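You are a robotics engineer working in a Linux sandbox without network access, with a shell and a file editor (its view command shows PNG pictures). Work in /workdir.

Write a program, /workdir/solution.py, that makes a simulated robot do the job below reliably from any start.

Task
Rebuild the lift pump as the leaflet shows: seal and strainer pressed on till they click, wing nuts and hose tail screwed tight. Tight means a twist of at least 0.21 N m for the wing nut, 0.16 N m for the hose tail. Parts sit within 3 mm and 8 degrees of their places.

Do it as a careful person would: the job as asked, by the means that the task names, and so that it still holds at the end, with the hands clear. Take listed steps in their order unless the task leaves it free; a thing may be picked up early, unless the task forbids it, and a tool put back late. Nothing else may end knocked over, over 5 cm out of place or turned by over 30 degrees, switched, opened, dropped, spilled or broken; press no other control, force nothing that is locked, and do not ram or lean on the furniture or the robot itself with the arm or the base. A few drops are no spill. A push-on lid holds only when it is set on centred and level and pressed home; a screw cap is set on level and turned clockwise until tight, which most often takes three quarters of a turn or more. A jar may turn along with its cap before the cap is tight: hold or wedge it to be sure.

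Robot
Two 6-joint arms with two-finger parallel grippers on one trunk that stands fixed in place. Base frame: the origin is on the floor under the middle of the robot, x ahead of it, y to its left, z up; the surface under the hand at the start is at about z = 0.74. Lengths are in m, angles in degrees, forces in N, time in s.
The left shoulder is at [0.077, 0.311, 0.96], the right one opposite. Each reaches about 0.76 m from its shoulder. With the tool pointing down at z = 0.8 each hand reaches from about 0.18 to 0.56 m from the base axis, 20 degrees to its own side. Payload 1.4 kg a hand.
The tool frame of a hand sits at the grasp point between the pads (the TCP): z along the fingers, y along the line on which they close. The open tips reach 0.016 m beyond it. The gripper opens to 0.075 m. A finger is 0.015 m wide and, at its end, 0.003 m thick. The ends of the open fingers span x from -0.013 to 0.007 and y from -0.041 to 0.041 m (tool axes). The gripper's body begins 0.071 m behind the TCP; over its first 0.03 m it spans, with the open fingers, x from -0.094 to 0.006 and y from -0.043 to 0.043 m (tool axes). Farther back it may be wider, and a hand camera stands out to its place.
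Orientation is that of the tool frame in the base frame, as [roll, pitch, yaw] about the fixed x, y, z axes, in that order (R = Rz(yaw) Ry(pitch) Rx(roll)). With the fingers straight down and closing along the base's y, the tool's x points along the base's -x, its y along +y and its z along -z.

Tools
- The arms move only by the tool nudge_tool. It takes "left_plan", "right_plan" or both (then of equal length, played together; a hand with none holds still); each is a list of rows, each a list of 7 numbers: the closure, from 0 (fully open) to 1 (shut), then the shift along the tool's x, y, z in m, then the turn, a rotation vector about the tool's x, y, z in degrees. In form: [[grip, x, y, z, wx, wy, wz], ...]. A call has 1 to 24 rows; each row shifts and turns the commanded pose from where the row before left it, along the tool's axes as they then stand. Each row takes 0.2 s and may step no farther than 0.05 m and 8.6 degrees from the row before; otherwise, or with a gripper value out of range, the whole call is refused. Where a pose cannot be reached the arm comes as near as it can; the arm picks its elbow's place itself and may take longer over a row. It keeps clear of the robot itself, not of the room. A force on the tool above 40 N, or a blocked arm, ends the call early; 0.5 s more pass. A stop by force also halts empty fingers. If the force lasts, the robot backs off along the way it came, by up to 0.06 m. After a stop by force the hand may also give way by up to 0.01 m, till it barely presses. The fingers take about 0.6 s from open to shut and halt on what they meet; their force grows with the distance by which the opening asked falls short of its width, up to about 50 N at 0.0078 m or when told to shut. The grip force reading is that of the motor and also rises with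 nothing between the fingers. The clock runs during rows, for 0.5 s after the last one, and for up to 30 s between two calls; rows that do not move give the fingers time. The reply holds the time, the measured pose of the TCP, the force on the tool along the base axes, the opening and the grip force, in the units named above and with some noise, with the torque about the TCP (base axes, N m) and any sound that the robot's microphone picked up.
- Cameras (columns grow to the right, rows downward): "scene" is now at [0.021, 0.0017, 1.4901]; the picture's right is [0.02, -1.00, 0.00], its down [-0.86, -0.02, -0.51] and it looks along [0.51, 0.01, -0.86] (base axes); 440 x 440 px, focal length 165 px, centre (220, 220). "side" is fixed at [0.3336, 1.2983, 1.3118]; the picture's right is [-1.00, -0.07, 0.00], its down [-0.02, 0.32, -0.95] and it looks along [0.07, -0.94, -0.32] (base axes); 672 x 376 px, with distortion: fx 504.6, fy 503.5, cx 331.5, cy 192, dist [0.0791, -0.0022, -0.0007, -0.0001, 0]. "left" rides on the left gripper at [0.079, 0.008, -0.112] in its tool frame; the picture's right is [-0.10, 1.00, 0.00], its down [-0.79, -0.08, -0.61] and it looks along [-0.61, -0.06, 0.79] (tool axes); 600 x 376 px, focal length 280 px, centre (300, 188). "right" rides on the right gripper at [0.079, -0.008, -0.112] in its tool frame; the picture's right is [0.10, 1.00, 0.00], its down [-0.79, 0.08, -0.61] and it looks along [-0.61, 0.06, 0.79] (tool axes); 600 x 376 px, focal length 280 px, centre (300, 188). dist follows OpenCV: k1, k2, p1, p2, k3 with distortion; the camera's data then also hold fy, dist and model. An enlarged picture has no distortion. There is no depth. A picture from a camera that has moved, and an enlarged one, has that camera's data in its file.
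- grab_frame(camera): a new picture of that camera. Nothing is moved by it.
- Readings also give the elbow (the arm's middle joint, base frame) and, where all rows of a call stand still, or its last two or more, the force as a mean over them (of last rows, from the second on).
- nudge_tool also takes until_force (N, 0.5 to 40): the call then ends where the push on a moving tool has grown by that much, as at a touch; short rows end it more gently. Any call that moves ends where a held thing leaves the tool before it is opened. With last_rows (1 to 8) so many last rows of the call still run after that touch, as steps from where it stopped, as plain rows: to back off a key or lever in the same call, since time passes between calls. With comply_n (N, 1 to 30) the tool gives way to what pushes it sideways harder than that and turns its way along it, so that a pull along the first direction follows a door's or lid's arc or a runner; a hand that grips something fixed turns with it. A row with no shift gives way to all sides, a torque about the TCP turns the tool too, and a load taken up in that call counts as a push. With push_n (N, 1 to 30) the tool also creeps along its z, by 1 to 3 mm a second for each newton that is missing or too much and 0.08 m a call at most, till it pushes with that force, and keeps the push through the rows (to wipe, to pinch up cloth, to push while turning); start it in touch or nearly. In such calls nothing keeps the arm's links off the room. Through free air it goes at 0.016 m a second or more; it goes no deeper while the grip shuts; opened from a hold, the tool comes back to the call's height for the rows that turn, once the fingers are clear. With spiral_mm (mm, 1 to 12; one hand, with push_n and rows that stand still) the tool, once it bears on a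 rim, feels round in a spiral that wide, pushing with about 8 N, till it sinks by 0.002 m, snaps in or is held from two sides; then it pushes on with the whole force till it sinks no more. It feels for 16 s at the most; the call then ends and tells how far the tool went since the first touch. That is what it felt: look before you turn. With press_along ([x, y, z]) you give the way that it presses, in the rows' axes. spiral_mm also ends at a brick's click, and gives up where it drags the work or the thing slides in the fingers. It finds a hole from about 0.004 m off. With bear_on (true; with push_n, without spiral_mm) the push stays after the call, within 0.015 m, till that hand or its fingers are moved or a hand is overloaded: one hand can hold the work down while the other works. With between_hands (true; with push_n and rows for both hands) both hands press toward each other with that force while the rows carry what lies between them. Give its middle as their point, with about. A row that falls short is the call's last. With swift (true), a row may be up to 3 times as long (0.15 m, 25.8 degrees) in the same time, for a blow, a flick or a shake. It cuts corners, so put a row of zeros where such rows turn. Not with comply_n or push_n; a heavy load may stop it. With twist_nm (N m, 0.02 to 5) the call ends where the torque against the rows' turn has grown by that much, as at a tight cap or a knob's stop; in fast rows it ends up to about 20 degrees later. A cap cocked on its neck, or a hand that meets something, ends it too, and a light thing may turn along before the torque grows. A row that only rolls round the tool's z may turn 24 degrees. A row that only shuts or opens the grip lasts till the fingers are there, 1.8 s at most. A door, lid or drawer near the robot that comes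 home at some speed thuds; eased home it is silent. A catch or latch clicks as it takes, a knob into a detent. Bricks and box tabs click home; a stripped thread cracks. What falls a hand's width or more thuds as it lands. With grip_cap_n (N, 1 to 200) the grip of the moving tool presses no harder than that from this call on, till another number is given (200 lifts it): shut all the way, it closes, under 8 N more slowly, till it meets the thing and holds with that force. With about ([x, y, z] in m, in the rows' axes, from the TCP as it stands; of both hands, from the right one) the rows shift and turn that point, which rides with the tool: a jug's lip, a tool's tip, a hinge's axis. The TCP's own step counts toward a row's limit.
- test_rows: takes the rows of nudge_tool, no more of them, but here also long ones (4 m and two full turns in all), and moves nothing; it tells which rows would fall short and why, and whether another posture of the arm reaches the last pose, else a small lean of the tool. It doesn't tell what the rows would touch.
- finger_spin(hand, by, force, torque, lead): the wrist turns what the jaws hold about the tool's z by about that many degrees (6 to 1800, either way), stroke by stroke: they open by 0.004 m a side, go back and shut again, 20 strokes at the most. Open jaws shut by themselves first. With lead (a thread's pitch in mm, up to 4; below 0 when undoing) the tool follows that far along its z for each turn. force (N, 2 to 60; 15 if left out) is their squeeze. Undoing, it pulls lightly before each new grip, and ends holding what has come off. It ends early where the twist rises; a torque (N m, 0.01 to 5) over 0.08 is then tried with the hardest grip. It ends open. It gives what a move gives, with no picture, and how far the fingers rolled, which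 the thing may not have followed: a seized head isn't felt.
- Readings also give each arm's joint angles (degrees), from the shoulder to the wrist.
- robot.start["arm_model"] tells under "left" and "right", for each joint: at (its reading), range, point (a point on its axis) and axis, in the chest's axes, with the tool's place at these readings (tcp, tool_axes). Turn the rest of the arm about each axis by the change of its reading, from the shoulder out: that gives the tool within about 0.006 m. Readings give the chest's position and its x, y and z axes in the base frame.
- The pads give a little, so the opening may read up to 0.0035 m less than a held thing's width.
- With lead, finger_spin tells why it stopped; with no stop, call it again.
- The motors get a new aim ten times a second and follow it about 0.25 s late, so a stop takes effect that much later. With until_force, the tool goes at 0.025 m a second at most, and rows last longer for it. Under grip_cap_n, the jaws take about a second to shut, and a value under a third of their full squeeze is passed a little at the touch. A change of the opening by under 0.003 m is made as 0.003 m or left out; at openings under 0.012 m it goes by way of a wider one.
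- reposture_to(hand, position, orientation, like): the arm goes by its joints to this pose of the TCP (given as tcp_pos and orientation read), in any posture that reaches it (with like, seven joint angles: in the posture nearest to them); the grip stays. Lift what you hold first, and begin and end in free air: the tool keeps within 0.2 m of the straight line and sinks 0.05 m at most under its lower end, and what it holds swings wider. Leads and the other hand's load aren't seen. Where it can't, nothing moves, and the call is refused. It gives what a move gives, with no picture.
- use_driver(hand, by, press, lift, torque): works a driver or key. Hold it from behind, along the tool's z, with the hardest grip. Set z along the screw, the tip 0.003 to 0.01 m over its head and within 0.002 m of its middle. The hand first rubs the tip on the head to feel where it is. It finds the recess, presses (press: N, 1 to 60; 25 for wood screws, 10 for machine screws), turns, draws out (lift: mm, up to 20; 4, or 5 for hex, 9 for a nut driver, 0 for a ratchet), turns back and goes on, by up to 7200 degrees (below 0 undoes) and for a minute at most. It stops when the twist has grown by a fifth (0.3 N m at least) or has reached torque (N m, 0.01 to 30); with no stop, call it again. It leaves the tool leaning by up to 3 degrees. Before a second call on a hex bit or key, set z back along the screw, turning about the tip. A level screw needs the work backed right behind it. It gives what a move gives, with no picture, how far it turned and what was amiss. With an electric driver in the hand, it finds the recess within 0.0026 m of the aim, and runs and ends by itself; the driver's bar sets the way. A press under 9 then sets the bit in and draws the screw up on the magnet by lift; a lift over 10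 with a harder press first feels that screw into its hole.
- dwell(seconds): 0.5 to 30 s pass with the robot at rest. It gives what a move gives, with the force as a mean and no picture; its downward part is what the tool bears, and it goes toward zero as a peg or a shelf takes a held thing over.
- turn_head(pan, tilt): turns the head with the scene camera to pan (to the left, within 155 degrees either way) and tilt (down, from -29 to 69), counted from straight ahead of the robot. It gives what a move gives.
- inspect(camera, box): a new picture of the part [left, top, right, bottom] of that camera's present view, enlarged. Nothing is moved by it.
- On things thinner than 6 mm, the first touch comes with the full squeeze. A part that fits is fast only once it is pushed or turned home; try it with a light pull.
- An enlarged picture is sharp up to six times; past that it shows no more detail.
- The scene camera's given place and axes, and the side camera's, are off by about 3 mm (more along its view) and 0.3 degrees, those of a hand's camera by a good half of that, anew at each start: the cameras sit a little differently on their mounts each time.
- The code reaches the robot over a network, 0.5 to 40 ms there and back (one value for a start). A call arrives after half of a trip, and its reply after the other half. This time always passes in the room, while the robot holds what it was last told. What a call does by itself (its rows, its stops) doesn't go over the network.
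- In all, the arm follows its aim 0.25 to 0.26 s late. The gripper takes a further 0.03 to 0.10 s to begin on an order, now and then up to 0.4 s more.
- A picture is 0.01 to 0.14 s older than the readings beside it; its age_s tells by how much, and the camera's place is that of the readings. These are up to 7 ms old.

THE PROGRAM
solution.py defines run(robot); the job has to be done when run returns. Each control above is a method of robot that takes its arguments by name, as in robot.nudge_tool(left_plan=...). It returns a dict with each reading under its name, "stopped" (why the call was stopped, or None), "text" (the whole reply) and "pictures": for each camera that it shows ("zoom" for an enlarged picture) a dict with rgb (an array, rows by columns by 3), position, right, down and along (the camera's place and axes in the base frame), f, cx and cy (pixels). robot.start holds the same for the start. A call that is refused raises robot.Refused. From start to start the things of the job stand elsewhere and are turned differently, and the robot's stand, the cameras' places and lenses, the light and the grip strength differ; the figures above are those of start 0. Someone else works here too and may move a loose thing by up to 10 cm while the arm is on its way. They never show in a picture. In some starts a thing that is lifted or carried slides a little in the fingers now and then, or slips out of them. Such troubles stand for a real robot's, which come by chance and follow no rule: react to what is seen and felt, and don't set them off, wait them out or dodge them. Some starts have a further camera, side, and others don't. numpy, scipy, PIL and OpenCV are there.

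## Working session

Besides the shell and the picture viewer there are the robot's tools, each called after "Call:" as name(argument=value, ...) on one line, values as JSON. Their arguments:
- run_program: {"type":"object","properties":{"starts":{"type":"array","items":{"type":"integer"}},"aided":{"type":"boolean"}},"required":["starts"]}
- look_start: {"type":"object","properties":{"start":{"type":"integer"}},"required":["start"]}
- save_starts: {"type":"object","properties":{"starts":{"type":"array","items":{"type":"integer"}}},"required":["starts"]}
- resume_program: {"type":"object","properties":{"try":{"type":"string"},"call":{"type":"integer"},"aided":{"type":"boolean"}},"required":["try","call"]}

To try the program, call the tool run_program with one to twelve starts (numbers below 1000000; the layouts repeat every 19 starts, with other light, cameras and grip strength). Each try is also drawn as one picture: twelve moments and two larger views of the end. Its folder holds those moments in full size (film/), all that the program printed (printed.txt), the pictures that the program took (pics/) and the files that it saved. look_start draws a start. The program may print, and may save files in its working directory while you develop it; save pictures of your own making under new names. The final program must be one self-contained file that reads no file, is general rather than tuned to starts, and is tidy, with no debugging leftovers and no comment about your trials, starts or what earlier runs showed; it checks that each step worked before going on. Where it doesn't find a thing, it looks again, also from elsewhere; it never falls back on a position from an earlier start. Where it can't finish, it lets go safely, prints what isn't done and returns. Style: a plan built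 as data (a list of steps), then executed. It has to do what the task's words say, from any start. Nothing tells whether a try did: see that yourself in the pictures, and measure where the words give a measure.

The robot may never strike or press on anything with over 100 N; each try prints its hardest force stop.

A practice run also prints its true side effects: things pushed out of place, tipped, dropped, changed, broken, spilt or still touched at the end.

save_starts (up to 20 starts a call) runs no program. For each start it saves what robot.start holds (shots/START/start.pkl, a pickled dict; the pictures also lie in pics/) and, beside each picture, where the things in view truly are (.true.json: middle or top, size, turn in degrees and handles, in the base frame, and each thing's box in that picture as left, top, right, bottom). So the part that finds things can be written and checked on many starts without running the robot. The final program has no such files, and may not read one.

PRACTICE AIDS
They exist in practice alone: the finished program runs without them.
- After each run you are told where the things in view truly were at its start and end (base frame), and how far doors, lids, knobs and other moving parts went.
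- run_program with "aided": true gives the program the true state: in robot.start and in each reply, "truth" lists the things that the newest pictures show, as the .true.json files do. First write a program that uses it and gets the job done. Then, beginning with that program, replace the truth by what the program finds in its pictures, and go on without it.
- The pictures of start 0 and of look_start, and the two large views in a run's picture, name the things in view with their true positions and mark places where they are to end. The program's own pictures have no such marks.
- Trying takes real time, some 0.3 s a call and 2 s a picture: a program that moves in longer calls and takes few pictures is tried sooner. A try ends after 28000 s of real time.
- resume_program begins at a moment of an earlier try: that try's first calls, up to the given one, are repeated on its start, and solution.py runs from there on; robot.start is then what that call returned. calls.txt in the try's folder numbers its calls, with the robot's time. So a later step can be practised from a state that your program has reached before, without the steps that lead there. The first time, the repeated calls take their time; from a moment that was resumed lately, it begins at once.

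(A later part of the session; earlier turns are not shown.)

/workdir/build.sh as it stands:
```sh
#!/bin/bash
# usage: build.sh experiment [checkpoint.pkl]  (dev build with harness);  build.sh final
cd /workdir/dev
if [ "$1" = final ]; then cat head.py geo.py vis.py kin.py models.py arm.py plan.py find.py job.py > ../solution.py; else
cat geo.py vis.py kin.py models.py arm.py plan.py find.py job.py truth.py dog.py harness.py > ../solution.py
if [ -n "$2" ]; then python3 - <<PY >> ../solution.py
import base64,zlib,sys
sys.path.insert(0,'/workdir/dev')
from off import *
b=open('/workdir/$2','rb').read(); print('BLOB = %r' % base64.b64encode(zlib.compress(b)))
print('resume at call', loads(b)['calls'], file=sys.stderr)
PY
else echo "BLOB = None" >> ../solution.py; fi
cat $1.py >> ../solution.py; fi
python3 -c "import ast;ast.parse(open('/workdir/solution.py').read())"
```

```bash
cd /workdir && cat dev/harness.py dev/full.py dev/dog.py; cat lg.sh; ./build.sh full; wc solution.py
```

```text
# ======================= development harness (not part of the final program)
import pickle, io, time as _time, sys as _sys, traceback as _tb, base64, zlib
np.set_printoptions(precision=2, suppress=True, linewidth=200)
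_LOG = open('log.txt', 'w'); _T0 = _time.time(); _N = [0]; _NOW = [0.0]; _CALLS = [0]; _LAST = {}; _DEPTH = [0]
def log(*a):
    print('[%4d %6.1f %4.0f]' % (_CALLS[0], _NOW[0], _time.time() - _T0), ' ' * _DEPTH[0], *a, file=_LOG); _LOG.flush()
def tl(T): return 'p %s yaw %.0f tilt %.0f side %.0f' % (T[:3, 3].round(1), bearing(np.cross(T[:3, 1], EZ)), tool_tilt(T), np.degrees(np.arcsin(T[2, 1])))
def th(t): return '%s mid %s tilt %.0f yaw %.0f' % (t.part.name, t.middle.round(1), angle_between(t.T[:3, 2], EZ), bearing(t.T[:3, 0]))
def overlay(name, p, items, others=(), extra=None):
    im = np.clip(p.smooth, 0, 255).astype(np.uint8)[:, :, ::-1].copy()
    for k, (shape, T) in enumerate(items):
        P, n = p.outline(shape, T, others, spacing=6)
        for u in p.project(apply(T, P)):
            cv2.circle(im, tuple(np.round(u * 16).astype(int)), 9, [(255, 0, 255), (0, 255, 0), (255, 255, 0), (0, 0, 255)][k % 4], -1, cv2.LINE_AA, 4)
    _N[0] += 1; fn = 'o%03d_%s' % (_N[0], name.replace(' ', '')); cv2.imwrite(fn + '.jpg', im)
    shot = dict(f=p.shot['f'], cx=p.shot['cx'], cy=p.shot['cy'], jpg=cv2.imencode('.jpg', np.clip(p.shot['rgb'], 0, 255).astype(np.uint8)[:, :, ::-1], [1, 96, cv2.IMWRITE_JPEG_SAMPLING_FACTOR, cv2.IMWRITE_JPEG_SAMPLING_FACTOR_444])[1])
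    open(fn + '.pkl', 'wb').write(dumps(dict(shot=shot, at=p.at, wood=p.wood, T=[T for _, T in items], extra=extra)))
    return fn
_pi = Picture.__init__
def _pinit(self, shot, at, wood=None):
    _pi(self, shot, at, wood); self.shot = shot
Picture.__init__ = _pinit
class Spy:
    def __init__(self, robot): self._r = robot; self.start = robot.start; self.Refused = robot.Refused; self.truth = robot.start.get('truth')
    def __getattr__(self, name):
        f = getattr(self._r, name)
        def call(**k):
            r = f(**k); _CALLS[0] += 1; _NOW[0] = r.get('time_s', _NOW[0]); self.last = r
            if r.get('truth'): self.truth = r['truth']
            odd = [l for l in r['text'].split('\n') if not l.startswith(('stops so far', 'time_s', 'left_', 'right_', 'chest', 'head', 'left joints', 'right joints'))]
            if name not in ('grab_frame', 'inspect') and odd or r['stopped'] or r.get('heard'):
                log('   <%s %s> %s' % (name, {a: b for a, b in k.items() if 'plan' not in a and a not in ('position', 'orientation')}, ' | '.join(odd)[:300]))
            return r
        return call
def true_of(robot, part):
    return [((np.array(t['centre']) * 1000).round(0).tolist(), t['yaw'], t['tilt']) for t in robot.truth or [] if NAMES.get(t['name']) is part]
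def _keep(name):
    f = globals()[name]
    def g(*a, **k):
        _LAST[name] = r = f(*a, **k); _LAST.setdefault('all' + name, []).append(r); del _LAST['all' + name][:-4]; return r
    globals()[name] = g
for _n in ('fit', 'identify', 'trace', 'overview'): _keep(_n)
def _wrap(cls, name, before=None, after=None):
    f = getattr(cls, name)
    def g(self, *a, **k):
        ctx = before(self, *a, **k) if before else None
        _DEPTH[0] += 1
        try: r = f(self, *a, **k)
        except Exception as e:
            _DEPTH[0] -= 1
            if not getattr(e, 'logged', 0): e.logged = 1; log('!!', name, type(e).__name__, e, '' if isinstance(e, Trouble) else _tb.format_exc())
            raise
        _DEPTH[0] -= 1
        if after: after(self, r, ctx, *a, **k)
        return r
    setattr(cls, name, g)
_wrap(Arm, 'look', None, lambda s, r, c, *a, **k: _LAST.update(pic=r))
_wrap(Arm, 'learn', lambda s, *a, **k: s.tool(), lambda s, r, c, pics, shape, T, place, others=(), **k: log('learn', s.hand, r, '%.2f n%d' % (_LAST['fit'].share, _LAST['fit'].count), gap(c, s.tool()), 'q3 %.0f' % s.q[2], overlay('learn', pics[-1].but(at=place(s.error)), [(shape, T)], others) if not r or norm(gap(c, s.tool())[:3]) > 2.5 else ''))
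_wrap(Arm, 'settle', lambda s, *a, **k: _CALLS[0], lambda s, r, c, T, *a, **k: log('settle', gap(T, s.tool()), 'tries', _CALLS[0] - c))
_wrap(Arm, 'grip', None, lambda s, r, c, o, *a, **k: log('grip', s.hand, '%.1f -> %.1f' % (o, s.opening)) if o < 13 else None)
_wrap(Crew, 'travel', lambda s, arm, T: log('travel', arm.hand, tl(T)))
def _surveyed(s, r, c):
    log('SURVEY board', s.bench.board[:3, 3], '%.1f' % bearing(s.bench.board[:3, 0]), 'leaflet', s.bench.leaflet[:2, 3].round(), '%.0f' % bearing(s.bench.leaflet[:3, 0]), overlay('survey', _LAST['overview'], [(t.part.shape, t.T) for t in s.bench.loose]))
    for t in s.bench.loose: log('    ', th(t))
    log('    runners-up', [(t.part.name, t.middle.round()) for t in s.runners_up])
_wrap(Crew, 'survey', None, _surveyed)
def _sighted(s, r, c, arm, thing, reach, anyhow=False):
    log('sight', r, th(thing), 'moved', gap(c, thing.T), [('%.2f/%.2f/%.2f' % (x.share, x.overlap, x.score)) for x in _LAST['allidentify'][-1 - anyhow:]], true_of(s.robot, thing.part) if anyhow else '',
        overlay('sight' + thing.part.name, _LAST['pic'], [(thing.part.shape, thing.T)], s.occluders(arm), dict(bench=s.bench, part=thing.part, T=c, tool=arm.tool(), opening=arm.opening) if anyhow or not r else None))
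_wrap(Crew, 'sight', lambda s, arm, thing, *a, **k: thing.T, _sighted)
def _held(s, r, c, arm, *a, **k):
    h = arm.held
    log('held', r, h.part.name, '%.2f' % _LAST['trace'].share, gap(c, h.T), 'open %.1f' % arm.opening, 'world', th(Thing(h.part, arm.tool() @ h.T)), true_of(s.robot, h.part) if a else '', overlay('held' + h.part.name, _LAST['pic'].but(at=arm.mount()), [(h.part.shape, h.T)], [(hand_shape(arm.opening), np.eye(4))], dict(before=c, opening=arm.opening, grasp=h.grasp)))
_wrap(Crew, 'sight_held', lambda s, arm, *a, **k: arm.held.T, _held)
_wrap(Crew, 'locate', lambda s, part: log('LOCATE', part.name))
_choose = next_move
def next_move(*a, **k):
    t = _time.time(); m = _choose(*a, **k)
    log('choose', m and (m.arm.hand, tl(m.start), 'w %.0f/%.0f' % (m.grasp.width, m.opening), m.grasp.spot, 'direct' if m.direct else 'detour', 'rough' * (m.grasp not in m.grasp.part.grasps), 'c%.0f %.1fs' % (m.cost, _time.time() - t))); return m
_wrap(Job, 'take', lambda s, thing, move: log('TAKE', th(thing)))
_wrap(Job, 'set_down', lambda s, arm: log('SET DOWN'), lambda s, r, c, arm: log('set down', th(s.bench.loose[0])))
_wrap(Job, 'put_on', lambda s, arm, step: log('PUT ON'))
_wrap(Job, 'feel_in', lambda s, *a: _CALLS[0], lambda s, r, c, arm, T: log('feel_in', r, gap(T, arm.tool())[:3], 'calls', _CALLS[0] - c, 'F', s.robot.last[arm.hand + '_wrist_force']))
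_wrap(Job, 'start_thread', None, lambda s, r, c, arm, step, T: log('started', tl(T), '->', tl(arm.tool()), 'z %.1f' % ((arm.tool() @ arm.held.T)[2, 3] - BOARD_TOP)))
_wrap(Job, 'find_on_seat', None, lambda s, r, c, arm, step: log('on seat', step.part.name, bool(r), '%.2f' % _LAST['trace'].share, gap(s.seat(step), _LAST['trace'].T), tl(arm.tool())[-26:], [t for t in true_of(s.robot, step.part) if norm(np.array(t[0]) - s.seat(step)[:3, 3]) < 30], overlay('seat', _LAST['pic'], [(step.part.shape, _LAST['trace'].T)], s.occluders(arm) + [(PUMP, s.bench.board)])))
_wrap(Job, 'press', lambda s, step, thing, most: log('PRESS', most), lambda s, r, c, *a: log('pressed', r.heard))
_wrap(Job, 'screw', lambda s, step, thing: log('SCREW'))
_wrap(Job, 'tighten', lambda s, *a: _LAST.update(tight=1), lambda s, r, c, *a: (_LAST.update(tight=0), log('tighten', r)))
_wrap(Arm, 'run', None, lambda s, r, c, *a, **k: log('   lag %.2f twist %.2f open %.1f wring %.2f' % ((s.aim - s.q)[5], s.twist, s.opening, s.wringing())) if _LAST.get('tight') else None)
_wrap(Job, 'recover', lambda s: (_LAST.update(tight=0), log('RECOVER')))
_AG = [None, 0]
def _step(s, step):
    _AG[:] = step, (_AG[1] + 1 if _AG[0] is step else 0); again = _AG[1]
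    log('STEP', 10 - len(s.todo), step.part.name, 'again', again); checkpoint(s, '%d_%d' % (10 - len(s.todo), again))
_wrap(Job, 'carry_out', _step)
class _P(pickle.Pickler):
    def persistent_id(self, o):
        if isinstance(o, Spy): return ('robot',)
        if isinstance(o, Part): return ('part', PARTS.index(o))
        if isinstance(o, Step): return ('step', [x is o for x in PLAN].index(True))
        if isinstance(o, type) and globals().get(o.__name__) is o and o.__module__ == Job.__module__: return ('class', o.__name__)
        if isinstance(o, np.ndarray) and o.ndim == 3 and o.size > 3e5: return ('zeros', o.shape)
def dumps(o):
    b = io.BytesIO(); _P(b).dump(o); return b.getvalue()
def checkpoint(job, name):
    open('ck_%s.pkl' % name, 'wb').write(dumps(dict(calls=_CALLS[0], job=job)))
def dev_run(robot, main, seconds):
    dog = watchdog(seconds); robot = Spy(robot)
    try:
        if BLOB:
            st = loads(zlib.decompress(base64.b64decode(BLOB)), robot); _CALLS[0] = st['calls']; job = st['job']
            job.get_ready = lambda again: None
        else: job = Job(robot)
        main(job)
    except Exception: log(_tb.format_exc()); print(_tb.format_exc()[-600:])
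    log('END'); dog.cancel()
TRIES = 5
def run(robot): dev_run(robot, Job.work, 3400)


import os as _os, threading as _th, faulthandler as _fh, sys as _sys
def watchdog(seconds):
    def bite():
        print('WATCHDOG'); _sys.stdout.flush()
        _fh.dump_traceback(open('watchdog.txt', 'w')); _os._exit(3)
    t = _th.Timer(seconds, bite); t.daemon = True; t.start()
    return t
#!/bin/bash
# lg.sh run_dir from_call to_call [grep -v pattern]
awk -v a=$2 -v b=$3 '{n=substr($0,2,4)+0; if (n>=a && n<=b) print}' $1/log.txt | grep -v "${4:-travel\|learn.*True}" | sed -E 's/^\[ *([0-9]+) +[0-9.]+ +[0-9]+\]/\1/; s/\[\(\[.*\)\]//; s/  +/ /g; s/wing nut/nut/g; s/array//g; s/ o([0-9]+)_[a-z]*/ o\1/' | cut -c1-${W:-200}
  2147  13854 108451 solution.py
```

Call:
run_program(starts=[34,35,26,36])

```text
start 34: the program did not end by itself; ended at 1335 s after 1197 calls; force stops 1, the hardest at 59 N; side effects: pump nut is still touched; picture: runs/031_start34/film.png
truly, at the start (base frame, m): pump impeller middle [0.47, 0.2, 0.769], turned -90.0 degrees; pump gasket middle [0.58, 0.184, 0.764], turned -90.0 degrees; pump cover middle [0.392, -0.032, 0.757], turned 78.0 degrees; valve poppet middle [0.654, 0.324, 0.759], turned -160.0 degrees; shaft seal middle [0.47, 0.135, 0.765], turned -90.0 degrees; wing nut middle [0.404, -0.141, 0.747], turned -18.0 degrees; wing nut middle [0.63, -0.249, 0.761], turned -76.0 degrees; wing nut middle [0.501, -0.201, 0.761], turned -112.0 degrees; inlet strainer middle [0.361, -0.229, 0.751], turned 104.0 degrees; hose tail middle [0.618, 0.268, 0.772], turned 111.0 degrees; pump motor middle [0.545, 0.03, 0.797], turned -90.0 degrees; lift pump kit board middle [0.545, 0.02, 0.753], turned -90.0 degrees
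truly, at the end (base frame, m): pump impeller middle [0.545, 0.019, 0.826], turned -96.0 degrees; pump gasket middle [0.546, 0.009, 0.822], turned -90.0 degrees; pump cover middle [0.555, 0.026, 0.836], turned 30.0 degrees; valve poppet middle [0.654, 0.324, 0.759], turned -160.0 degrees; shaft seal middle [0.545, 0.02, 0.814], turned -100.0 degrees; wing nut middle [0.545, -0.024, 0.84], turned 152.0 degrees; wing nut middle [0.629, -0.247, 0.761], turned -77.0 degrees; wing nut middle [0.448, -0.054, 0.764], turned 103.0 degrees; inlet strainer middle [0.361, -0.229, 0.751], turned 104.0 degrees; hose tail middle [0.618, 0.268, 0.772], turned 111.0 degrees; pump motor middle [0.545, 0.03, 0.797], turned -90.0 degrees; lift pump kit board middle [0.545, 0.02, 0.753], turned -90.0 degrees; lift pump leaflet middle [0.835, -0.035, 0.873], turned -104.0 degrees; orange t-shirt middle [0.684, -0.422, 0.777], its own corners (two of the hem, then the upper outer ends) [[0.612, -0.421, 0.741], [0.683, -0.408, 0.742], [0.736, -0.511, 0.741], [0.635, -0.348, 0.742]], the middle of its top edge [0.773, -0.433, 0.745], 18% lying open
Trouble: the wing nut does not come into a good grip
Trouble: the wing nut does not come into a good grip
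Trouble: the wing nut does not come into a good grip
Trouble: the wing nut does not come into a good grip
WATCHDOG

start 35: the program ran to its end; ended at 1625 s after 888 calls; force stops 0; side effects: none; picture: runs/031_start35/film.png
truly, at the start (base frame, m): pump impeller middle [0.27, 0.2, 0.769], turned -90.0 degrees; pump gasket middle [0.38, 0.184, 0.764], turned -90.0 degrees; pump cover middle [0.388, -0.243, 0.766], turned -106.0 degrees; valve poppet middle [0.304, 0.365, 0.759], turned 46.0 degrees; shaft seal middle [0.27, 0.135, 0.765], turned -90.0 degrees; wing nut middle [0.462, 0.117, 0.761], turned 9.0 degrees; wing nut middle [0.234, -0.062, 0.761], turned -76.0 degrees; wing nut middle [0.169, 0.032, 0.747], turned 100.0 degrees; inlet strainer middle [0.511, -0.03, 0.751], turned -139.0 degrees; hose tail middle [0.462, 0.331, 0.758], turned 40.0 degrees; pump motor middle [0.345, 0.03, 0.797], turned -90.0 degrees; lift pump kit board middle [0.345, 0.02, 0.753], turned -90.0 degrees; lift pump leaflet middle [0.629, -0.004, 0.873], turned -95.0 degrees
truly, at the end (base frame, m): pump impeller middle [0.345, 0.02, 0.826], turned -92.0 degrees; pump gasket middle [0.345, 0.009, 0.822], turned -91.0 degrees; pump cover middle [0.345, 0.01, 0.836], turned -90.0 degrees; valve poppet middle [0.304, 0.365, 0.759], turned 46.0 degrees; shaft seal middle [0.345, 0.02, 0.814], turned -95.0 degrees; wing nut middle [0.509, 0.152, 0.75], turned -145.0 degrees; wing nut middle [0.345, -0.024, 0.84], turned 36.0 degrees; wing nut middle [0.169, 0.032, 0.747], turned 100.0 degrees; inlet strainer middle [0.511, -0.03, 0.751], turned -139.0 degrees; hose tail middle [0.462, 0.331, 0.758], turned 40.0 degrees; orange t-shirt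 middle [0.484, -0.422, 0.777], its own corners (two of the hem, then the upper outer ends) [[0.412, -0.421, 0.741], [0.483, -0.408, 0.742], [0.536, -0.511, 0.741], [0.435, -0.348, 0.742]], the middle of its top edge [0.573, -0.433, 0.745], 18% lying open; pump motor middle [0.345, 0.03, 0.797], turned -90.0 degrees; lift pump kit board middle [0.345, 0.02, 0.753], turned -90.0 degrees
Trouble: stopped in row 4 (left hand): the held thing left the tool; the commanded pose is now the measured one
Trouble: stopped in row 4 (right hand): the held thing left the tool; the commanded pose is now the measured one
Trouble: no wing nut is to be found
Trouble: no wing nut is to be found
Trouble: no wing nut is to be found
Trouble: no wing nut is to be found
Trouble: no wing nut is to be found
Not done: wing nut, wing nut, strainer, poppet, hose tail

start 26: the program ran to its end; ended at 1182 s after 817 calls; force stops 0; side effects: none; picture: runs/031_start26/film.png
truly, at the start (base frame, m): pump impeller middle [0.27, 0.2, 0.769], turned -90.0 degrees; pump gasket middle [0.38, 0.184, 0.764], turned -90.0 degrees; pump cover middle [0.201, 0.006, 0.761], turned -167.0 degrees; valve poppet middle [0.254, 0.362, 0.759], turned -21.0 degrees; shaft seal middle [0.27, 0.135, 0.765], turned -90.0 degrees; wing nut middle [0.201, -0.167, 0.747], turned 136.0 degrees; wing nut middle [0.438, 0.072, 0.761], turned 49.0 degrees; wing nut middle [0.227, -0.087, 0.761], turned -23.0 degrees; inlet strainer middle [0.313, -0.086, 0.765], turned -179.0 degrees; hose tail middle [0.491, 0.267, 0.763], turned 156.0 degrees; pump motor middle [0.345, 0.03, 0.797], turned -90.0 degrees; lift pump kit board middle [0.345, 0.02, 0.753], turned -90.0 degrees; lift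 pump leaflet middle [0.633, -0.025, 0.873], turned -84.0 degrees
truly, at the end (base frame, m): pump impeller middle [0.345, 0.02, 0.826], turned -91.0 degrees; pump gasket middle [0.345, 0.009, 0.822], turned -90.0 degrees; pump cover middle [0.344, 0.009, 0.836], turned -90.0 degrees; valve poppet middle [0.345, 0.083, 0.833], turned -99.0 degrees; shaft seal middle [0.345, 0.02, 0.814], turned -94.0 degrees; wing nut middle [0.383, 0.042, 0.84], turned 22.0 degrees; wing nut middle [0.307, 0.042, 0.84], turned 121.0 degrees; wing nut middle [0.345, -0.024, 0.84], turned -69.0 degrees; inlet strainer middle [0.344, 0.02, 0.849], turned -93.0 degrees; hose tail middle [0.345, 0.082, 0.848], turned -143.0 degrees; orange t-shirt middle [0.484, -0.422, 0.777], its own corners (two of the hem, then the upper outer ends) [[0.413, -0.421, 0.741], [0.483, -0.408, 0.742], [0.536, -0.511, 0.741], [0.435, -0.347, 0.742]], the middle of its top edge [0.573, -0.433, 0.745], 18% lying open; pump motor middle [0.345, 0.03, 0.797], turned -90.0 degrees; lift pump kit board middle [0.345, 0.02, 0.753], turned -90.0 degrees
Trouble: no free way for the arm
The pump is rebuilt.

start 36: the program ran to its end; ended at 1261 s after 837 calls; force stops 0; side effects: none; picture: runs/031_start36/film.png
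truly, at the start (base frame, m): pump impeller middle [0.32, 0.2, 0.769], turned -90.0 degrees; pump gasket middle [0.43, 0.184, 0.764], turned -90.0 degrees; pump cover middle [0.221, -0.244, 0.757], turned -147.0 degrees; valve poppet middle [0.441, 0.259, 0.773], turned -173.0 degrees; shaft seal middle [0.32, 0.135, 0.765], turned -90.0 degrees; wing nut middle [0.255, 0.07, 0.747], turned 94.0 degrees; wing nut middle [0.444, -0.066, 0.761], turned -30.0 degrees; wing nut middle [0.364, -0.297, 0.747], turned 0.0 degrees; inlet strainer middle [0.37, -0.099, 0.765], turned 98.0 degrees; hose tail middle [0.359, 0.355, 0.752], turned -100.0 degrees; pump motor middle [0.395, 0.03, 0.797], turned -90.0 degrees; lift pump kit board middle [0.395, 0.02, 0.753], turned -90.0 degrees; lift pump leaflet middle [0.671, -0.026, 0.873], turned -80.0 degrees
truly, at the end (base frame, m): pump impeller middle [0.395, 0.02, 0.826], turned -91.0 degrees; pump gasket middle [0.395, 0.01, 0.822], turned -91.0 degrees; pump cover middle [0.404, 0.026, 0.836], turned 29.0 degrees; valve poppet middle [0.395, 0.082, 0.833], turned 162.0 degrees; shaft seal middle [0.395, 0.02, 0.814], turned -104.0 degrees; wing nut middle [0.395, -0.024, 0.84], turned 30.0 degrees; wing nut middle [0.357, 0.042, 0.84], turned 126.0 degrees; wing nut middle [0.433, 0.042, 0.84], turned 52.0 degrees; inlet strainer middle [0.395, 0.021, 0.849], turned 106.0 degrees; hose tail middle [0.395, 0.082, 0.848], turned 78.0 degrees; orange t-shirt middle [0.534, -0.422, 0.777], its own corners (two of the hem, then the upper outer ends) [[0.463, -0.421, 0.741], [0.533, -0.408, 0.742], [0.586, -0.511, 0.741], [0.485, -0.347, 0.742]], the middle of its top edge [0.623, -0.433, 0.745], 18% lying open; pump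 motor middle [0.395, 0.03, 0.797], turned -90.0 degrees; lift pump kit board middle [0.395, 0.02, 0.753], turned -90.0 degrees
Trouble: the wing nut cannot be got at
Trouble: the wing nut cannot be got at
Trouble: the wing nut cannot be got at
Trouble: the wing nut cannot be got at
The pump is rebuilt.
```

```bash
cd /workdir; for s in 34 35 26 36; do echo == $s; grep -n "STEP\|!!" runs/031_start$s/log.txt | cut -c1-170; done
```

```text
== 34
31:[  41   62.1  161]  STEP 0 seal again 0
64:[  83  107.2  240]  STEP 1 impeller again 0
103:[ 143  172.7  369]    !! run Stopped stopped in row 2 (left hand): the force on the tool passed its limit at 59 N (the readings are from after the stop); the commande
107:[ 149  176.7  378]  STEP 2 gasket again 0
130:[ 177  204.4  434]  STEP 3 cover again 0
153:[ 207  241.8  514]  STEP 4 wing nut again 0
242:[ 346  441.0 1222]     !! run Stopped stopped in row 4 (right hand): the torque grew by the amount asked; the commanded pose is now the measured one 
269:[ 377  477.1 1432]     !! run Stopped stopped in row 8 (right hand): the torque grew by the amount asked; the commanded pose is now the measured one 
299:[ 411  522.8 1744]     !! run Stopped stopped in row 8 (right hand): the torque grew by the amount asked; the commanded pose is now the measured one 
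311:[ 424  537.5 1857]     !! run Stopped stopped in row 9 (right hand): the torque grew by the amount asked; the commanded pose is now the measured one 
325:[ 439  550.9 1915]     !! run Stopped stopped in row 2 (right hand): the torque grew by the amount asked; the commanded pose is now the measured one 
347:[ 462  568.2 1981]  STEP 5 wing nut again 0
460:[ 621  738.6 2286]  !! carry_out Trouble the wing nut does not come into a good grip 
462:[ 624  743.5 2294]  STEP 5 wing nut again 1
575:[ 783  905.6 2602]  !! carry_out Trouble the wing nut does not come into a good grip 
577:[ 786  910.6 2606]  STEP 5 wing nut again 2
690:[ 944 1071.0 2901]  !! carry_out Trouble the wing nut does not come into a good grip 
692:[ 947 1076.0 2905]  STEP 5 wing nut again 3
805:[1105 1238.4 3222]  !! carry_out Trouble the wing nut does not come into a good grip 
807:[1108 1243.2 3226]  STEP 5 wing nut again 4
== 35
30:[  39   63.3  163]  STEP 0 seal again 0
63:[  81  110.4  247]  STEP 1 impeller again 0
95:[ 125  154.6  338]  STEP 2 gasket again 0
108:[ 137  167.6  357]    !! run Stopped stopped in row 4 (left hand): the held thing left the tool; the commanded pose is now the measured one 
110:[ 141  172.3  362]  STEP 2 gasket again 1
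142:[ 176  230.3  470]  STEP 3 cover again 0
165:[ 204  262.0  526]  STEP 4 wing nut again 0
181:[ 221  293.4  584]     !! run Stopped stopped in row 4 (right hand): the held thing left the tool; the commanded pose is now the measured one 
183:[ 225  299.7  589]  STEP 4 wing nut again 1
270:[ 348  502.0 1273]     !! run Stopped stopped in row 17 (right hand): the torque grew by the amount asked; the commanded pose is now the measured one 
293:[ 373  523.8 1370]     !! run Stopped stopped in row 2 (right hand): the torque grew by the amount asked; the commanded pose is now the measured one 
314:[ 395  541.1 1432]  STEP 5 wing nut again 0
363:[ 487  743.0 1689]   !! locate Trouble no wing nut is to be found 
365:[ 491  750.1 1694]  STEP 5 wing nut again 1
417:[ 586  964.2 1973]   !! locate Trouble no wing nut is to be found 
419:[ 590  971.3 1979]  STEP 5 wing nut again 2
468:[ 682 1173.7 2266]   !! locate Trouble no wing nut is to be found 
470:[ 686 1180.8 2272]  STEP 5 wing nut again 3
522:[ 783 1396.4 2605]   !! locate Trouble no wing nut is to be found 
524:[ 787 1403.5 2611]  STEP 5 wing nut again 4
576:[ 884 1618.2 2912]   !! locate Trouble no wing nut is to be found 
== 26
31:[  39   63.6  169]  STEP 0 seal again 0
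64:[  82  113.8  252]  STEP 1 impeller again 0
96:[ 128  160.7  339]  STEP 2 gasket again 0
119:[ 157  191.4  407]  STEP 3 cover again 0
134:[ 173  212.6  438]    !! travel Trouble no free way for the arm 
140:[ 183  226.6  467]  STEP 3 cover again 1
167:[ 216  260.1  538]  STEP 4 wing nut again 0
258:[ 345  479.2 1334]     !! run Stopped stopped in row 18 (left hand): the torque grew by the amount asked; the commanded pose is now the measured one 
284:[ 372  501.3 1423]  STEP 5 wing nut again 0
378:[ 505  740.6 1982]     !! run Stopped stopped in row 4 (left hand): the torque grew by the amount asked; the commanded pose is now the measured one 
397:[ 525  757.3 2041]  STEP 6 wing nut again 0
486:[ 650  971.9 2599]     !! run Stopped stopped in row 18 (left hand): the torque grew by the amount asked; the commanded pose is now the measured one 
506:[ 671  989.7 2667]  STEP 7 strainer again 0
539:[ 715 1042.6 2801]  STEP 8 poppet again 0
562:[ 742 1069.5 2845]  STEP 9 hose tail again 0
603:[ 795 1162.5 3125]     !! run Stopped stopped in row 2 (left hand): the torque grew by the amount asked; the commanded pose is now the measured one 
== 36
31:[  39   64.2  154]  STEP 0 seal again 0
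64:[  81  111.9  233]  STEP 1 impeller again 0
96:[ 128  160.6  325]  STEP 2 gasket again 0
119:[ 156  187.2  380]  STEP 3 cover again 0
142:[ 187  224.9  442]  STEP 4 wing nut again 0
148:[ 192  231.1  461]  !! carry_out Trouble the wing nut cannot be got at 
150:[ 195  247.2  474]  STEP 4 wing nut again 1
156:[ 200  252.1  492]  !! carry_out Trouble the wing nut cannot be got at 
158:[ 203  266.9  505]  STEP 4 wing nut again 2
164:[ 207  270.5  522]  !! carry_out Trouble the wing nut cannot be got at 
166:[ 210  285.4  534]  STEP 4 wing nut again 3
172:[ 214  289.2  553]  !! carry_out Trouble the wing nut cannot be got at 
174:[ 217  304.2  566]  STEP 4 wing nut again 4
261:[ 344  527.3 1327]     !! run Stopped stopped in row 16 (right hand): the torque grew by the amount asked; the commanded pose is now the measured one 
288:[ 372  550.9 1428]  STEP 5 wing nut again 0
385:[ 511  805.0 2002]     !! run Stopped stopped in row 17 (left hand): the torque grew by the amount asked; the commanded pose is now the measured one 
415:[ 542  830.4 2106]  STEP 6 wing nut again 0
470:[ 622  983.0 2568]     !! run Stopped stopped in row 18 (left hand): the torque grew by the amount asked; the commanded pose is now the measured one 
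489:[ 642 1000.1 2631]  STEP 7 strainer again 0
539:[ 712 1093.8 2824]  STEP 8 poppet again 0
562:[ 739 1121.6 2878]  STEP 9 hose tail again 0
615:[ 810 1236.3 3190]     !! run Stopped stopped in row 24 (left hand): the torque grew by the amount asked; the commanded pose is now the measured one 
```

View /workdir/runs/031_start34/film.png

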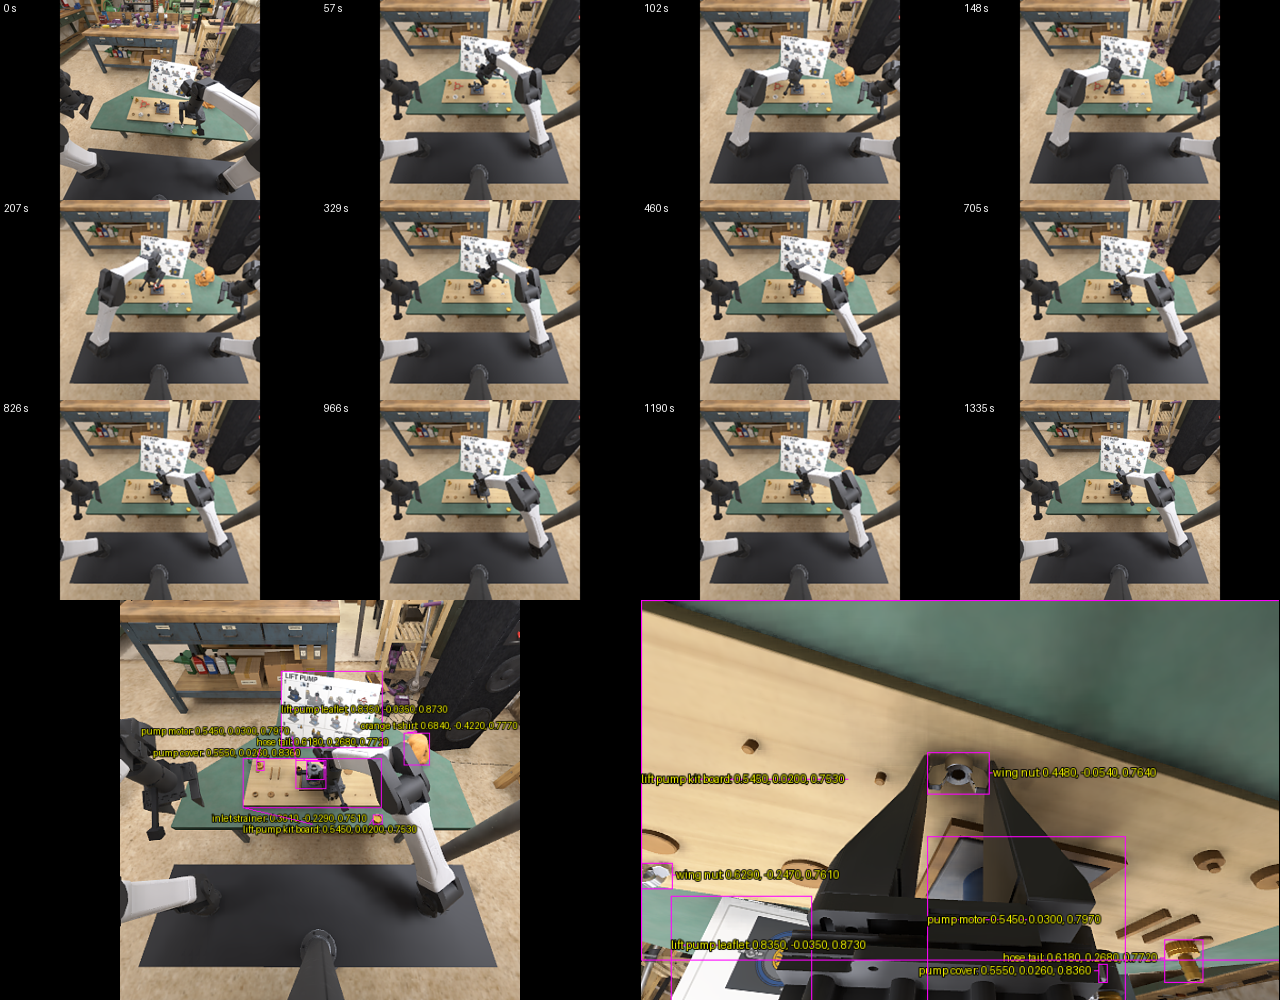

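```bash
cd /workdir && W=190 ./lg.sh runs/031_start34 462 625 "travel\|learn.*True\|sight True\|grip" | head -80
```

```text
462 on seat nut True 0.41 [ 0.16 -0.23 0.89 -0.7 -0.6 150.17] 6.6] yaw 37 tilt 40 side 0 [] o077
462 STEP 5 nut again 0
462 LOCATE nut
467 choose ('right', 'p [ 490.9 -192.1 768.8] yaw -22 tilt 50 side -2', 'w 29/45', ([ 1, 0, 11]), 'detour', '', 'c25 0.2s')
470 choose ('right', 'p [ 492.8 -191.5 769.6] yaw -23 tilt 50 side -1', 'w 29/45', ([ 3, 0, 11]), 'detour', '', 'c25 0.3s')
470 TAKE nut mid [ 501.6 -195.4 760.3] tilt 90 yaw -113
477 held True nut 0.39 [-0.14 -0.9 0.38 3.76 2.28 3.08] open 27.6 world nut mid [ 505.1 -194.5 799.4] tilt 88 yaw -117 [] o081
477 SET DOWN
485 set down nut mid [450. -25. 763.5] tilt 0 yaw 60
485 LOCATE nut
490 choose ('right', 'p [439.2 -20.9 774.4] yaw 23 tilt 20 side -0', 'w 29/45', ([-2, 0, 9]), 'detour', '', 'c12 0.2s')
493 choose ('right', 'p [439.4 -20.4 774.1] yaw 23 tilt 20 side 0', 'w 29/45', ([-2, 0, 9]), 'detour', '', 'c13 0.2s')
493 TAKE nut mid [443.9 -18.4 763.2] tilt 0 yaw 113
500 held True nut 0.44 [-1.3 0.1 -0.61 -0.69 -0.49 -2.09] open 28.5 world nut mid [443.5 -18. 800.8] tilt 0 yaw -65 [] o085
500 SET DOWN
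508 set down nut mid [450. -25. 763.5] tilt 0 yaw -45
508 LOCATE nut
513 choose ('right', 'p [445.3 -28.7 774.3] yaw 45 tilt 20 side -0', 'w 29/45', ([-2, 0, 9]), 'detour', '', 'c12 0.2s')
516 choose ('right', 'p [445.6 -28.7 774.1] yaw 45 tilt 20 side 0', 'w 29/45', ([-2, 0, 9]), 'detour', '', 'c12 0.2s')
516 TAKE nut mid [449.1 -25.2 763.3] tilt 0 yaw -45
523 held True nut 0.45 [-1.56 0. -1.76 1.6 -0.43 3.45] open 28.5 world nut mid [447.9 -26.4 801.2] tilt 0 yaw -49 [] o089
523 SET DOWN
531 set down nut mid [450. -25. 763.5] tilt 0 yaw -81
531 LOCATE nut
536 choose ('right', 'p [444. -27.4 774.2] yaw 13 tilt 20 side -0', 'w 29/45', ([-2, 0, 9]), 'detour', '', 'c13 0.3s')
539 choose ('right', 'p [444.2 -26.8 773.6] yaw 13 tilt 21 side -0', 'w 29/45', ([-2, 0, 9]), 'detour', '', 'c13 0.2s')
539 TAKE nut mid [449.2 -25.8 762.8] tilt 1 yaw 103
546 held True nut 0.46 [ 0.67 0.07 -2.01 1.03 0.9 2.06] open 28.5 world nut mid [448. -25. 801.8] tilt 1 yaw -80 [] o093
546 SET DOWN
554 set down nut mid [450. -50. 763.5] tilt 0 yaw -49
554 LOCATE nut
559 choose ('right', 'p [445.3 -54.2 774.3] yaw 43 tilt 20 side -0', 'w 29/45', ([-2, 0, 9]), 'detour', '', 'c12 0.2s')
562 choose ('right', 'p [445. -53.7 774.2] yaw 43 tilt 20 side 0', 'w 29/45', ([-2, 0, 9]), 'detour', '', 'c12 0.2s')
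562 TAKE nut mid [448.5 -50.3 763.4] tilt 0 yaw 133
569 held True nut 0.45 [-0.36 0.01 -2.69 1.51 -0.49 3.14] open 28.5 world nut mid [448.2 -50.2 802.1] tilt 0 yaw -50 [] o097
569 SET DOWN
577 set down nut mid [450. -50. 763.5] tilt 0 yaw -80
577 LOCATE nut
582 choose ('right', 'p [444.4 -50.3 775.1] yaw 13 tilt 10 side -0', 'w 29/45', ([-2, 0, 9]), 'detour', '', 'c13 0.2s')
585 choose ('right', 'p [445.4 -50.7 775.2] yaw 13 tilt 9 side -0', 'w 29/45', ([-2, 0, 9]), 'detour', '', 'c13 0.2s')
585 TAKE nut mid [448.6 -50. 763.5] tilt 1 yaw -77
591 held True nut 0.45 [-1.28 0.19 -2.53 -0.12 -0.48 -0. ] open 28.5 world nut mid [447.9 -49.7 801. ] tilt 1 yaw -77 [] o101
591 SET DOWN
599 set down nut mid [450. -50. 763.5] tilt 0 yaw -47
599 LOCATE nut
604 choose ('right', 'p [447.5 -53.2 774.3] yaw 43 tilt 20 side -0', 'w 29/45', ([-2, 0, 9]), 'detour', '', 'c12 0.2s')
607 choose ('right', 'p [448.2 -53.7 774.2] yaw 43 tilt 20 side 0', 'w 29/45', ([-2, 0, 9]), 'detour', '', 'c13 0.2s')
607 TAKE nut mid [451.7 -50.3 763.3] tilt 0 yaw -47
613 held True nut 0.46 [-1.52 -0.01 -1.57 1.88 -0.44 3.42] open 28.8 world nut mid [449.7 -50.2 800.7] tilt 0 yaw -50 [] o105
613 SET DOWN
621 set down nut mid [450. -25. 763.5] tilt 0 yaw -81
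621 RECOVER
624 STEP 5 nut again 1
624 LOCATE nut
```

```bash
cd /workdir && W=190 ./lg.sh runs/031_start34 135 150 "learn.*True"; W=170 ./lg.sh runs/031_start34 207 462 "travel\|learn.*True\|sight True\|grip\|lag" | cut -c1-150 | head -90
```

```text
135 settle [-0.53 0.43 -1.23 -0.02 0.36 0.16] tries 3
136 feel_in True [ 0.87 -0.24 -1.61] calls 1 F [-3.3, 1.8, 1.1]
143 <nudge_tool {}> stopped in row 2 (left hand): the force on the tool passed its limit at 59 N (the readings are from after the stop); the commanded pose is now the measured one
143 !! run Stopped stopped in row 2 (left hand): the force on the tool passed its limit at 59 N (the readings are from after the stop); the commanded pose is now the measured one 
147 pressed 
149 on seat impeller True 0.47 [-0.08 -0.12 0.23 -0.02 -0.29 -3.71] 9] yaw -30 tilt 37 side -1 [] o021
149 STEP 2 gasket again 0
149 LOCATE gasket
149 travel left p [553.4 203.3 855.4] yaw -11 tilt 20 side 0
207 on seat cover True 0.64 [-0.14 0.31 0.37 0.08 -0.18 -0.54] .1] yaw 38 tilt 40 side -1 [] o035
207 STEP 4 nut again 0
207 LOCATE nut
212 choose ('right', 'p [ 401.3 -138.5 757.5] yaw -0 tilt 20 side 0', 'w 24/40', ([ 1, 0, 11]), 'detour', 'rough', 'c33 1.5s')
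215 choose ('right', 'p [ 401.7 -139.1 757.4] yaw -0 tilt 20 side 0', 'w 24/40', ([ 1, 0, 11]), 'detour', 'rough', 'c33 1.5s')
215 TAKE nut mid [ 404.5 -138.1 746.7] tilt 91 yaw -18
222 held False nut 0.22 [0. 0. 0. 0. 0. 0.] open 17.4 world nut mid [ 404. -138.2 783.1] tilt 90 yaw -18 [] o039
222 SET DOWN
230 set down nut mid [450. -25. 761.] tilt 90 yaw -35
230 LOCATE nut
235 choose ('right', 'p [447. -37.9 768.9] yaw 80 tilt 49 side 1', 'w 29/45', ([ 1, 0, 11]), 'detour', '', 'c24 0.2s')
238 choose ('right', 'p [448.3 -36.8 769.8] yaw 80 tilt 49 side 1', 'w 29/45', ([ 3, 0, 11]), 'detour', '', 'c26 0.3s')
238 TAKE nut mid [449.7 -27.4 760.4] tilt 89 yaw -10
241 sight False nut mid [449.7 -27.4 760.4] tilt 89 yaw -10 moved [0. 0. 0. 0. 0. 0.] ['0.35/0.17/0.28'] o042
245 held True nut 0.42 [-0.72 0.03 -0.41 -1.69 -0.96 2.37] open 27.9 world nut mid [447.2 -27.3 795.7] tilt 90 yaw -10 [] o043
245 SET DOWN
253 set down nut mid [450. -50. 763.5] tilt 0 yaw 173
253 LOCATE nut
258 choose ('right', 'p [450.1 -61.3 772.2] yaw 86 tilt 40 side 0', 'w 29/45', ([-2, 0, 9]), 'direct', '', 'c6 0.3s')
261 choose ('right', 'p [449.7 -59.6 772.1] yaw 84 tilt 40 side -0', 'w 29/45', ([-2, 0, 9]), 'direct', '', 'c6 0.2s')
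261 TAKE nut mid [450.6 -52.2 763.5] tilt 0 yaw 174
268 held True nut 0.47 [-2.43 0.1 -0.74 -1.33 -0.6 -1.71] open 28.8 world nut mid [449.6 -53.3 800.4] tilt 1 yaw -4 [] o047
268 PUT ON
271 held True nut 0.45 [-0.03 0.04 0.16 -0.1 0.39 0.02] open 28.8 world nut mid [545.6 -23.7 869.4] tilt 1 yaw -8 o048
274 held True nut 0.44 [ 0.05 -0.03 -0.25 -0.4 -0.49 -0.58] open 28.8 world nut mid [544.6 -21.7 854.8] tilt 0 yaw -7 o049
277 settle [-0.55 0.07 -3.15 -0.33 0.48 -0.18] tries 3
278 feel_in True [ 0.22 -0.44 -0.62] calls 1 F [1.0, 0.3, 1.4]
279 started p [543.6 -29.4 853.6] yaw 79 tilt 39 side 0 -> p [540.3 -21.4 851. ] yaw -26 tilt 40 side -1 z 81.0
283 on seat nut True 0.35 [-0.06 -0.17 6.59 -0.35 -0.19 62.26] 1] yaw -26 tilt 40 side -1 [] o051
283 SCREW
288 on seat nut True 0.29 [-0.52 0.02 7.08 -0.29 -2.16 68.52] 6. ] yaw 85 tilt 40 side 0 [] o052
292 on seat nut True 0.46 [ -0.51 0.05 6.52 0.07 -1.5 139.6 ] .4] yaw 85 tilt 40 side -0 [] o053
296 on seat nut True 0.38 [-0.37 0.15 6.28 0.01 -1.02 53.14] 6.3] yaw 85 tilt 40 side 0 [] o054
300 on seat nut True 0.43 [ -0.13 0.04 6.07 0.28 -1.29 140.62] 6.9] yaw 85 tilt 39 side 0 [] o055
304 on seat nut True 0.40 [-0.06 0.02 6.04 0.83 -1.25 52.48] 7.7] yaw 85 tilt 40 side 0 [] o056
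308 on seat nut True 0.44 [ -0.25 0.09 5.33 -0.01 -1.41 140.05] 6.6] yaw 85 tilt 39 side 0 [] o057
312 on seat nut True 0.42 [-0.31 0.05 5.01 0.73 -0.71 51.87] 7.3] yaw 85 tilt 40 side 0 [] o058
316 on seat nut True 0.42 [ -0.1 -0.01 5.02 0.5 -1.36 142.21] 5.5] yaw 85 tilt 40 side 0 [] o059
320 on seat nut True 0.40 [-0.16 0.13 4.8 0.36 -0.86 52.9 ] 6.7] yaw 85 tilt 40 side 0 [] o060
324 on seat nut True 0.40 [ 0.04 0.02 4.84 0.19 -1.31 141.07] 6.3] yaw 85 tilt 40 side 0 [] o061
328 on seat nut True 0.41 [-0.14 0.06 4.23 0.45 -0.93 53.06] 4.7] yaw 85 tilt 39 side 0 [] o062
332 on seat nut True 0.42 [ -0.14 -0.04 3.86 0.18 -1.32 140.69] .4] yaw 85 tilt 40 side -0 [] o063
336 on seat nut True 0.41 [-0.15 0.1 3.54 0.31 -0.79 52.97] 4.9] yaw 85 tilt 40 side 0 [] o064
340 on seat nut True 0.40 [ -0.68 0.16 4.51 0.12 -1.25 140.4 ] .4] yaw 85 tilt 40 side -0 [] o065
344 on seat nut True 0.40 [-0.26 0.14 2.94 0.26 -0.86 53.15] 6.6] yaw 85 tilt 40 side 0 [] o066
346 <nudge_tool {'twist_nm': 0.15, 'swift': True}> stopped in row 4 (right hand): the torque grew by the amount asked; the commanded pose is now the m
346 !! run Stopped stopped in row 4 (right hand): the torque grew by the amount asked; the commanded pose is now the measured one 
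363 tighten 0
366 on seat nut True 0.43 [ -0.14 -0.06 3.04 0.14 -1.58 158.93] .8] yaw 85 tilt 40 side -0 [] o067
370 on seat nut True 0.45 [-0.14 0.07 2.59 0.28 -0.85 54.66] 5.2] yaw 85 tilt 40 side 0 [] o068
372 tighten 0
375 on seat nut True 0.44 [ -0.15 -0.03 2.19 -0.33 -1.62 155.09] 5. ] yaw 85 tilt 40 side 0 [] o069
377 <nudge_tool {'twist_nm': 0.15, 'swift': True}> stopped in row 8 (right hand): the torque grew by the amount asked; the commanded pose is now the m
377 !! run Stopped stopped in row 8 (right hand): the torque grew by the amount asked; the commanded pose is now the measured one 
391 tighten 0.1615742978681678
394 on seat nut True 0.41 [-0.04 0.02 1.79 0.16 -0.96 59.41] 5.8] yaw 85 tilt 40 side 0 [] o070
396 tighten 0
399 on seat nut True 0.46 [ -0.18 -0.01 1.92 -0.07 -1.46 154.99] .5] yaw 85 tilt 40 side -0 [] o071
401 tighten 0
404 on seat nut True 0.28 [ 0.11 -0.01 1.66 1.22 -1.26 79.68] .3] yaw 85 tilt 40 side -0 [] o072
406 tighten 0
409 on seat nut True 0.43 [ -0.03 0.18 0.73 0.12 0.68 137.04] 4.7] yaw 85 tilt 40 side 0 [] o073
411 <nudge_tool {'twist_nm': 0.15, 'swift': True}> stopped in row 8 (right hand): the torque grew by the amount asked; the commanded pose is now the m
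411 !! run Stopped stopped in row 8 (right hand): the torque grew by the amount asked; the commanded pose is now the measured one 
419 tighten 0.09466063358294008
422 on seat nut True 0.42 [-0. 0.12 1.53 0.36 -0.96 61.25] .2] yaw 85 tilt 40 side -0 [] o074
424 <nudge_tool {'twist_nm': 0.15, 'swift': True}> stopped in row 9 (right hand): the torque grew by the amount asked; the commanded pose is now the m
424 !! run Stopped stopped in row 9 (right hand): the torque grew by the amount asked; the commanded pose is now the measured one 
434 tighten 0.18
437 on seat nut True 0.48 [ 0.13 -0.06 1.09 0.22 -1.43 166.05] .5] yaw 85 tilt 40 side -0 [] o075
439 <nudge_tool {'twist_nm': 0.15, 'swift': True}> stopped in row 2 (right hand): the torque grew by the amount asked; the commanded pose is now the m
439 !! run Stopped stopped in row 2 (right hand): the torque grew by the amount asked; the commanded pose is now the measured one 
445 tighten 0.34038567291302274
448 on seat nut True 0.46 [ 0.09 0.02 1.15 0.11 -1.39 154.69] .2] yaw 85 tilt 40 side -0 [] o076
459 tighten 0.27844979650720053
462 on seat nut True 0.41 [ 0.16 -0.23 0.89 -0.7 -0.6 150.17] 6.6] yaw 37 tilt 40 side 0 [] o077
462 STEP 5 nut again 0
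462 LOCATE nut
```

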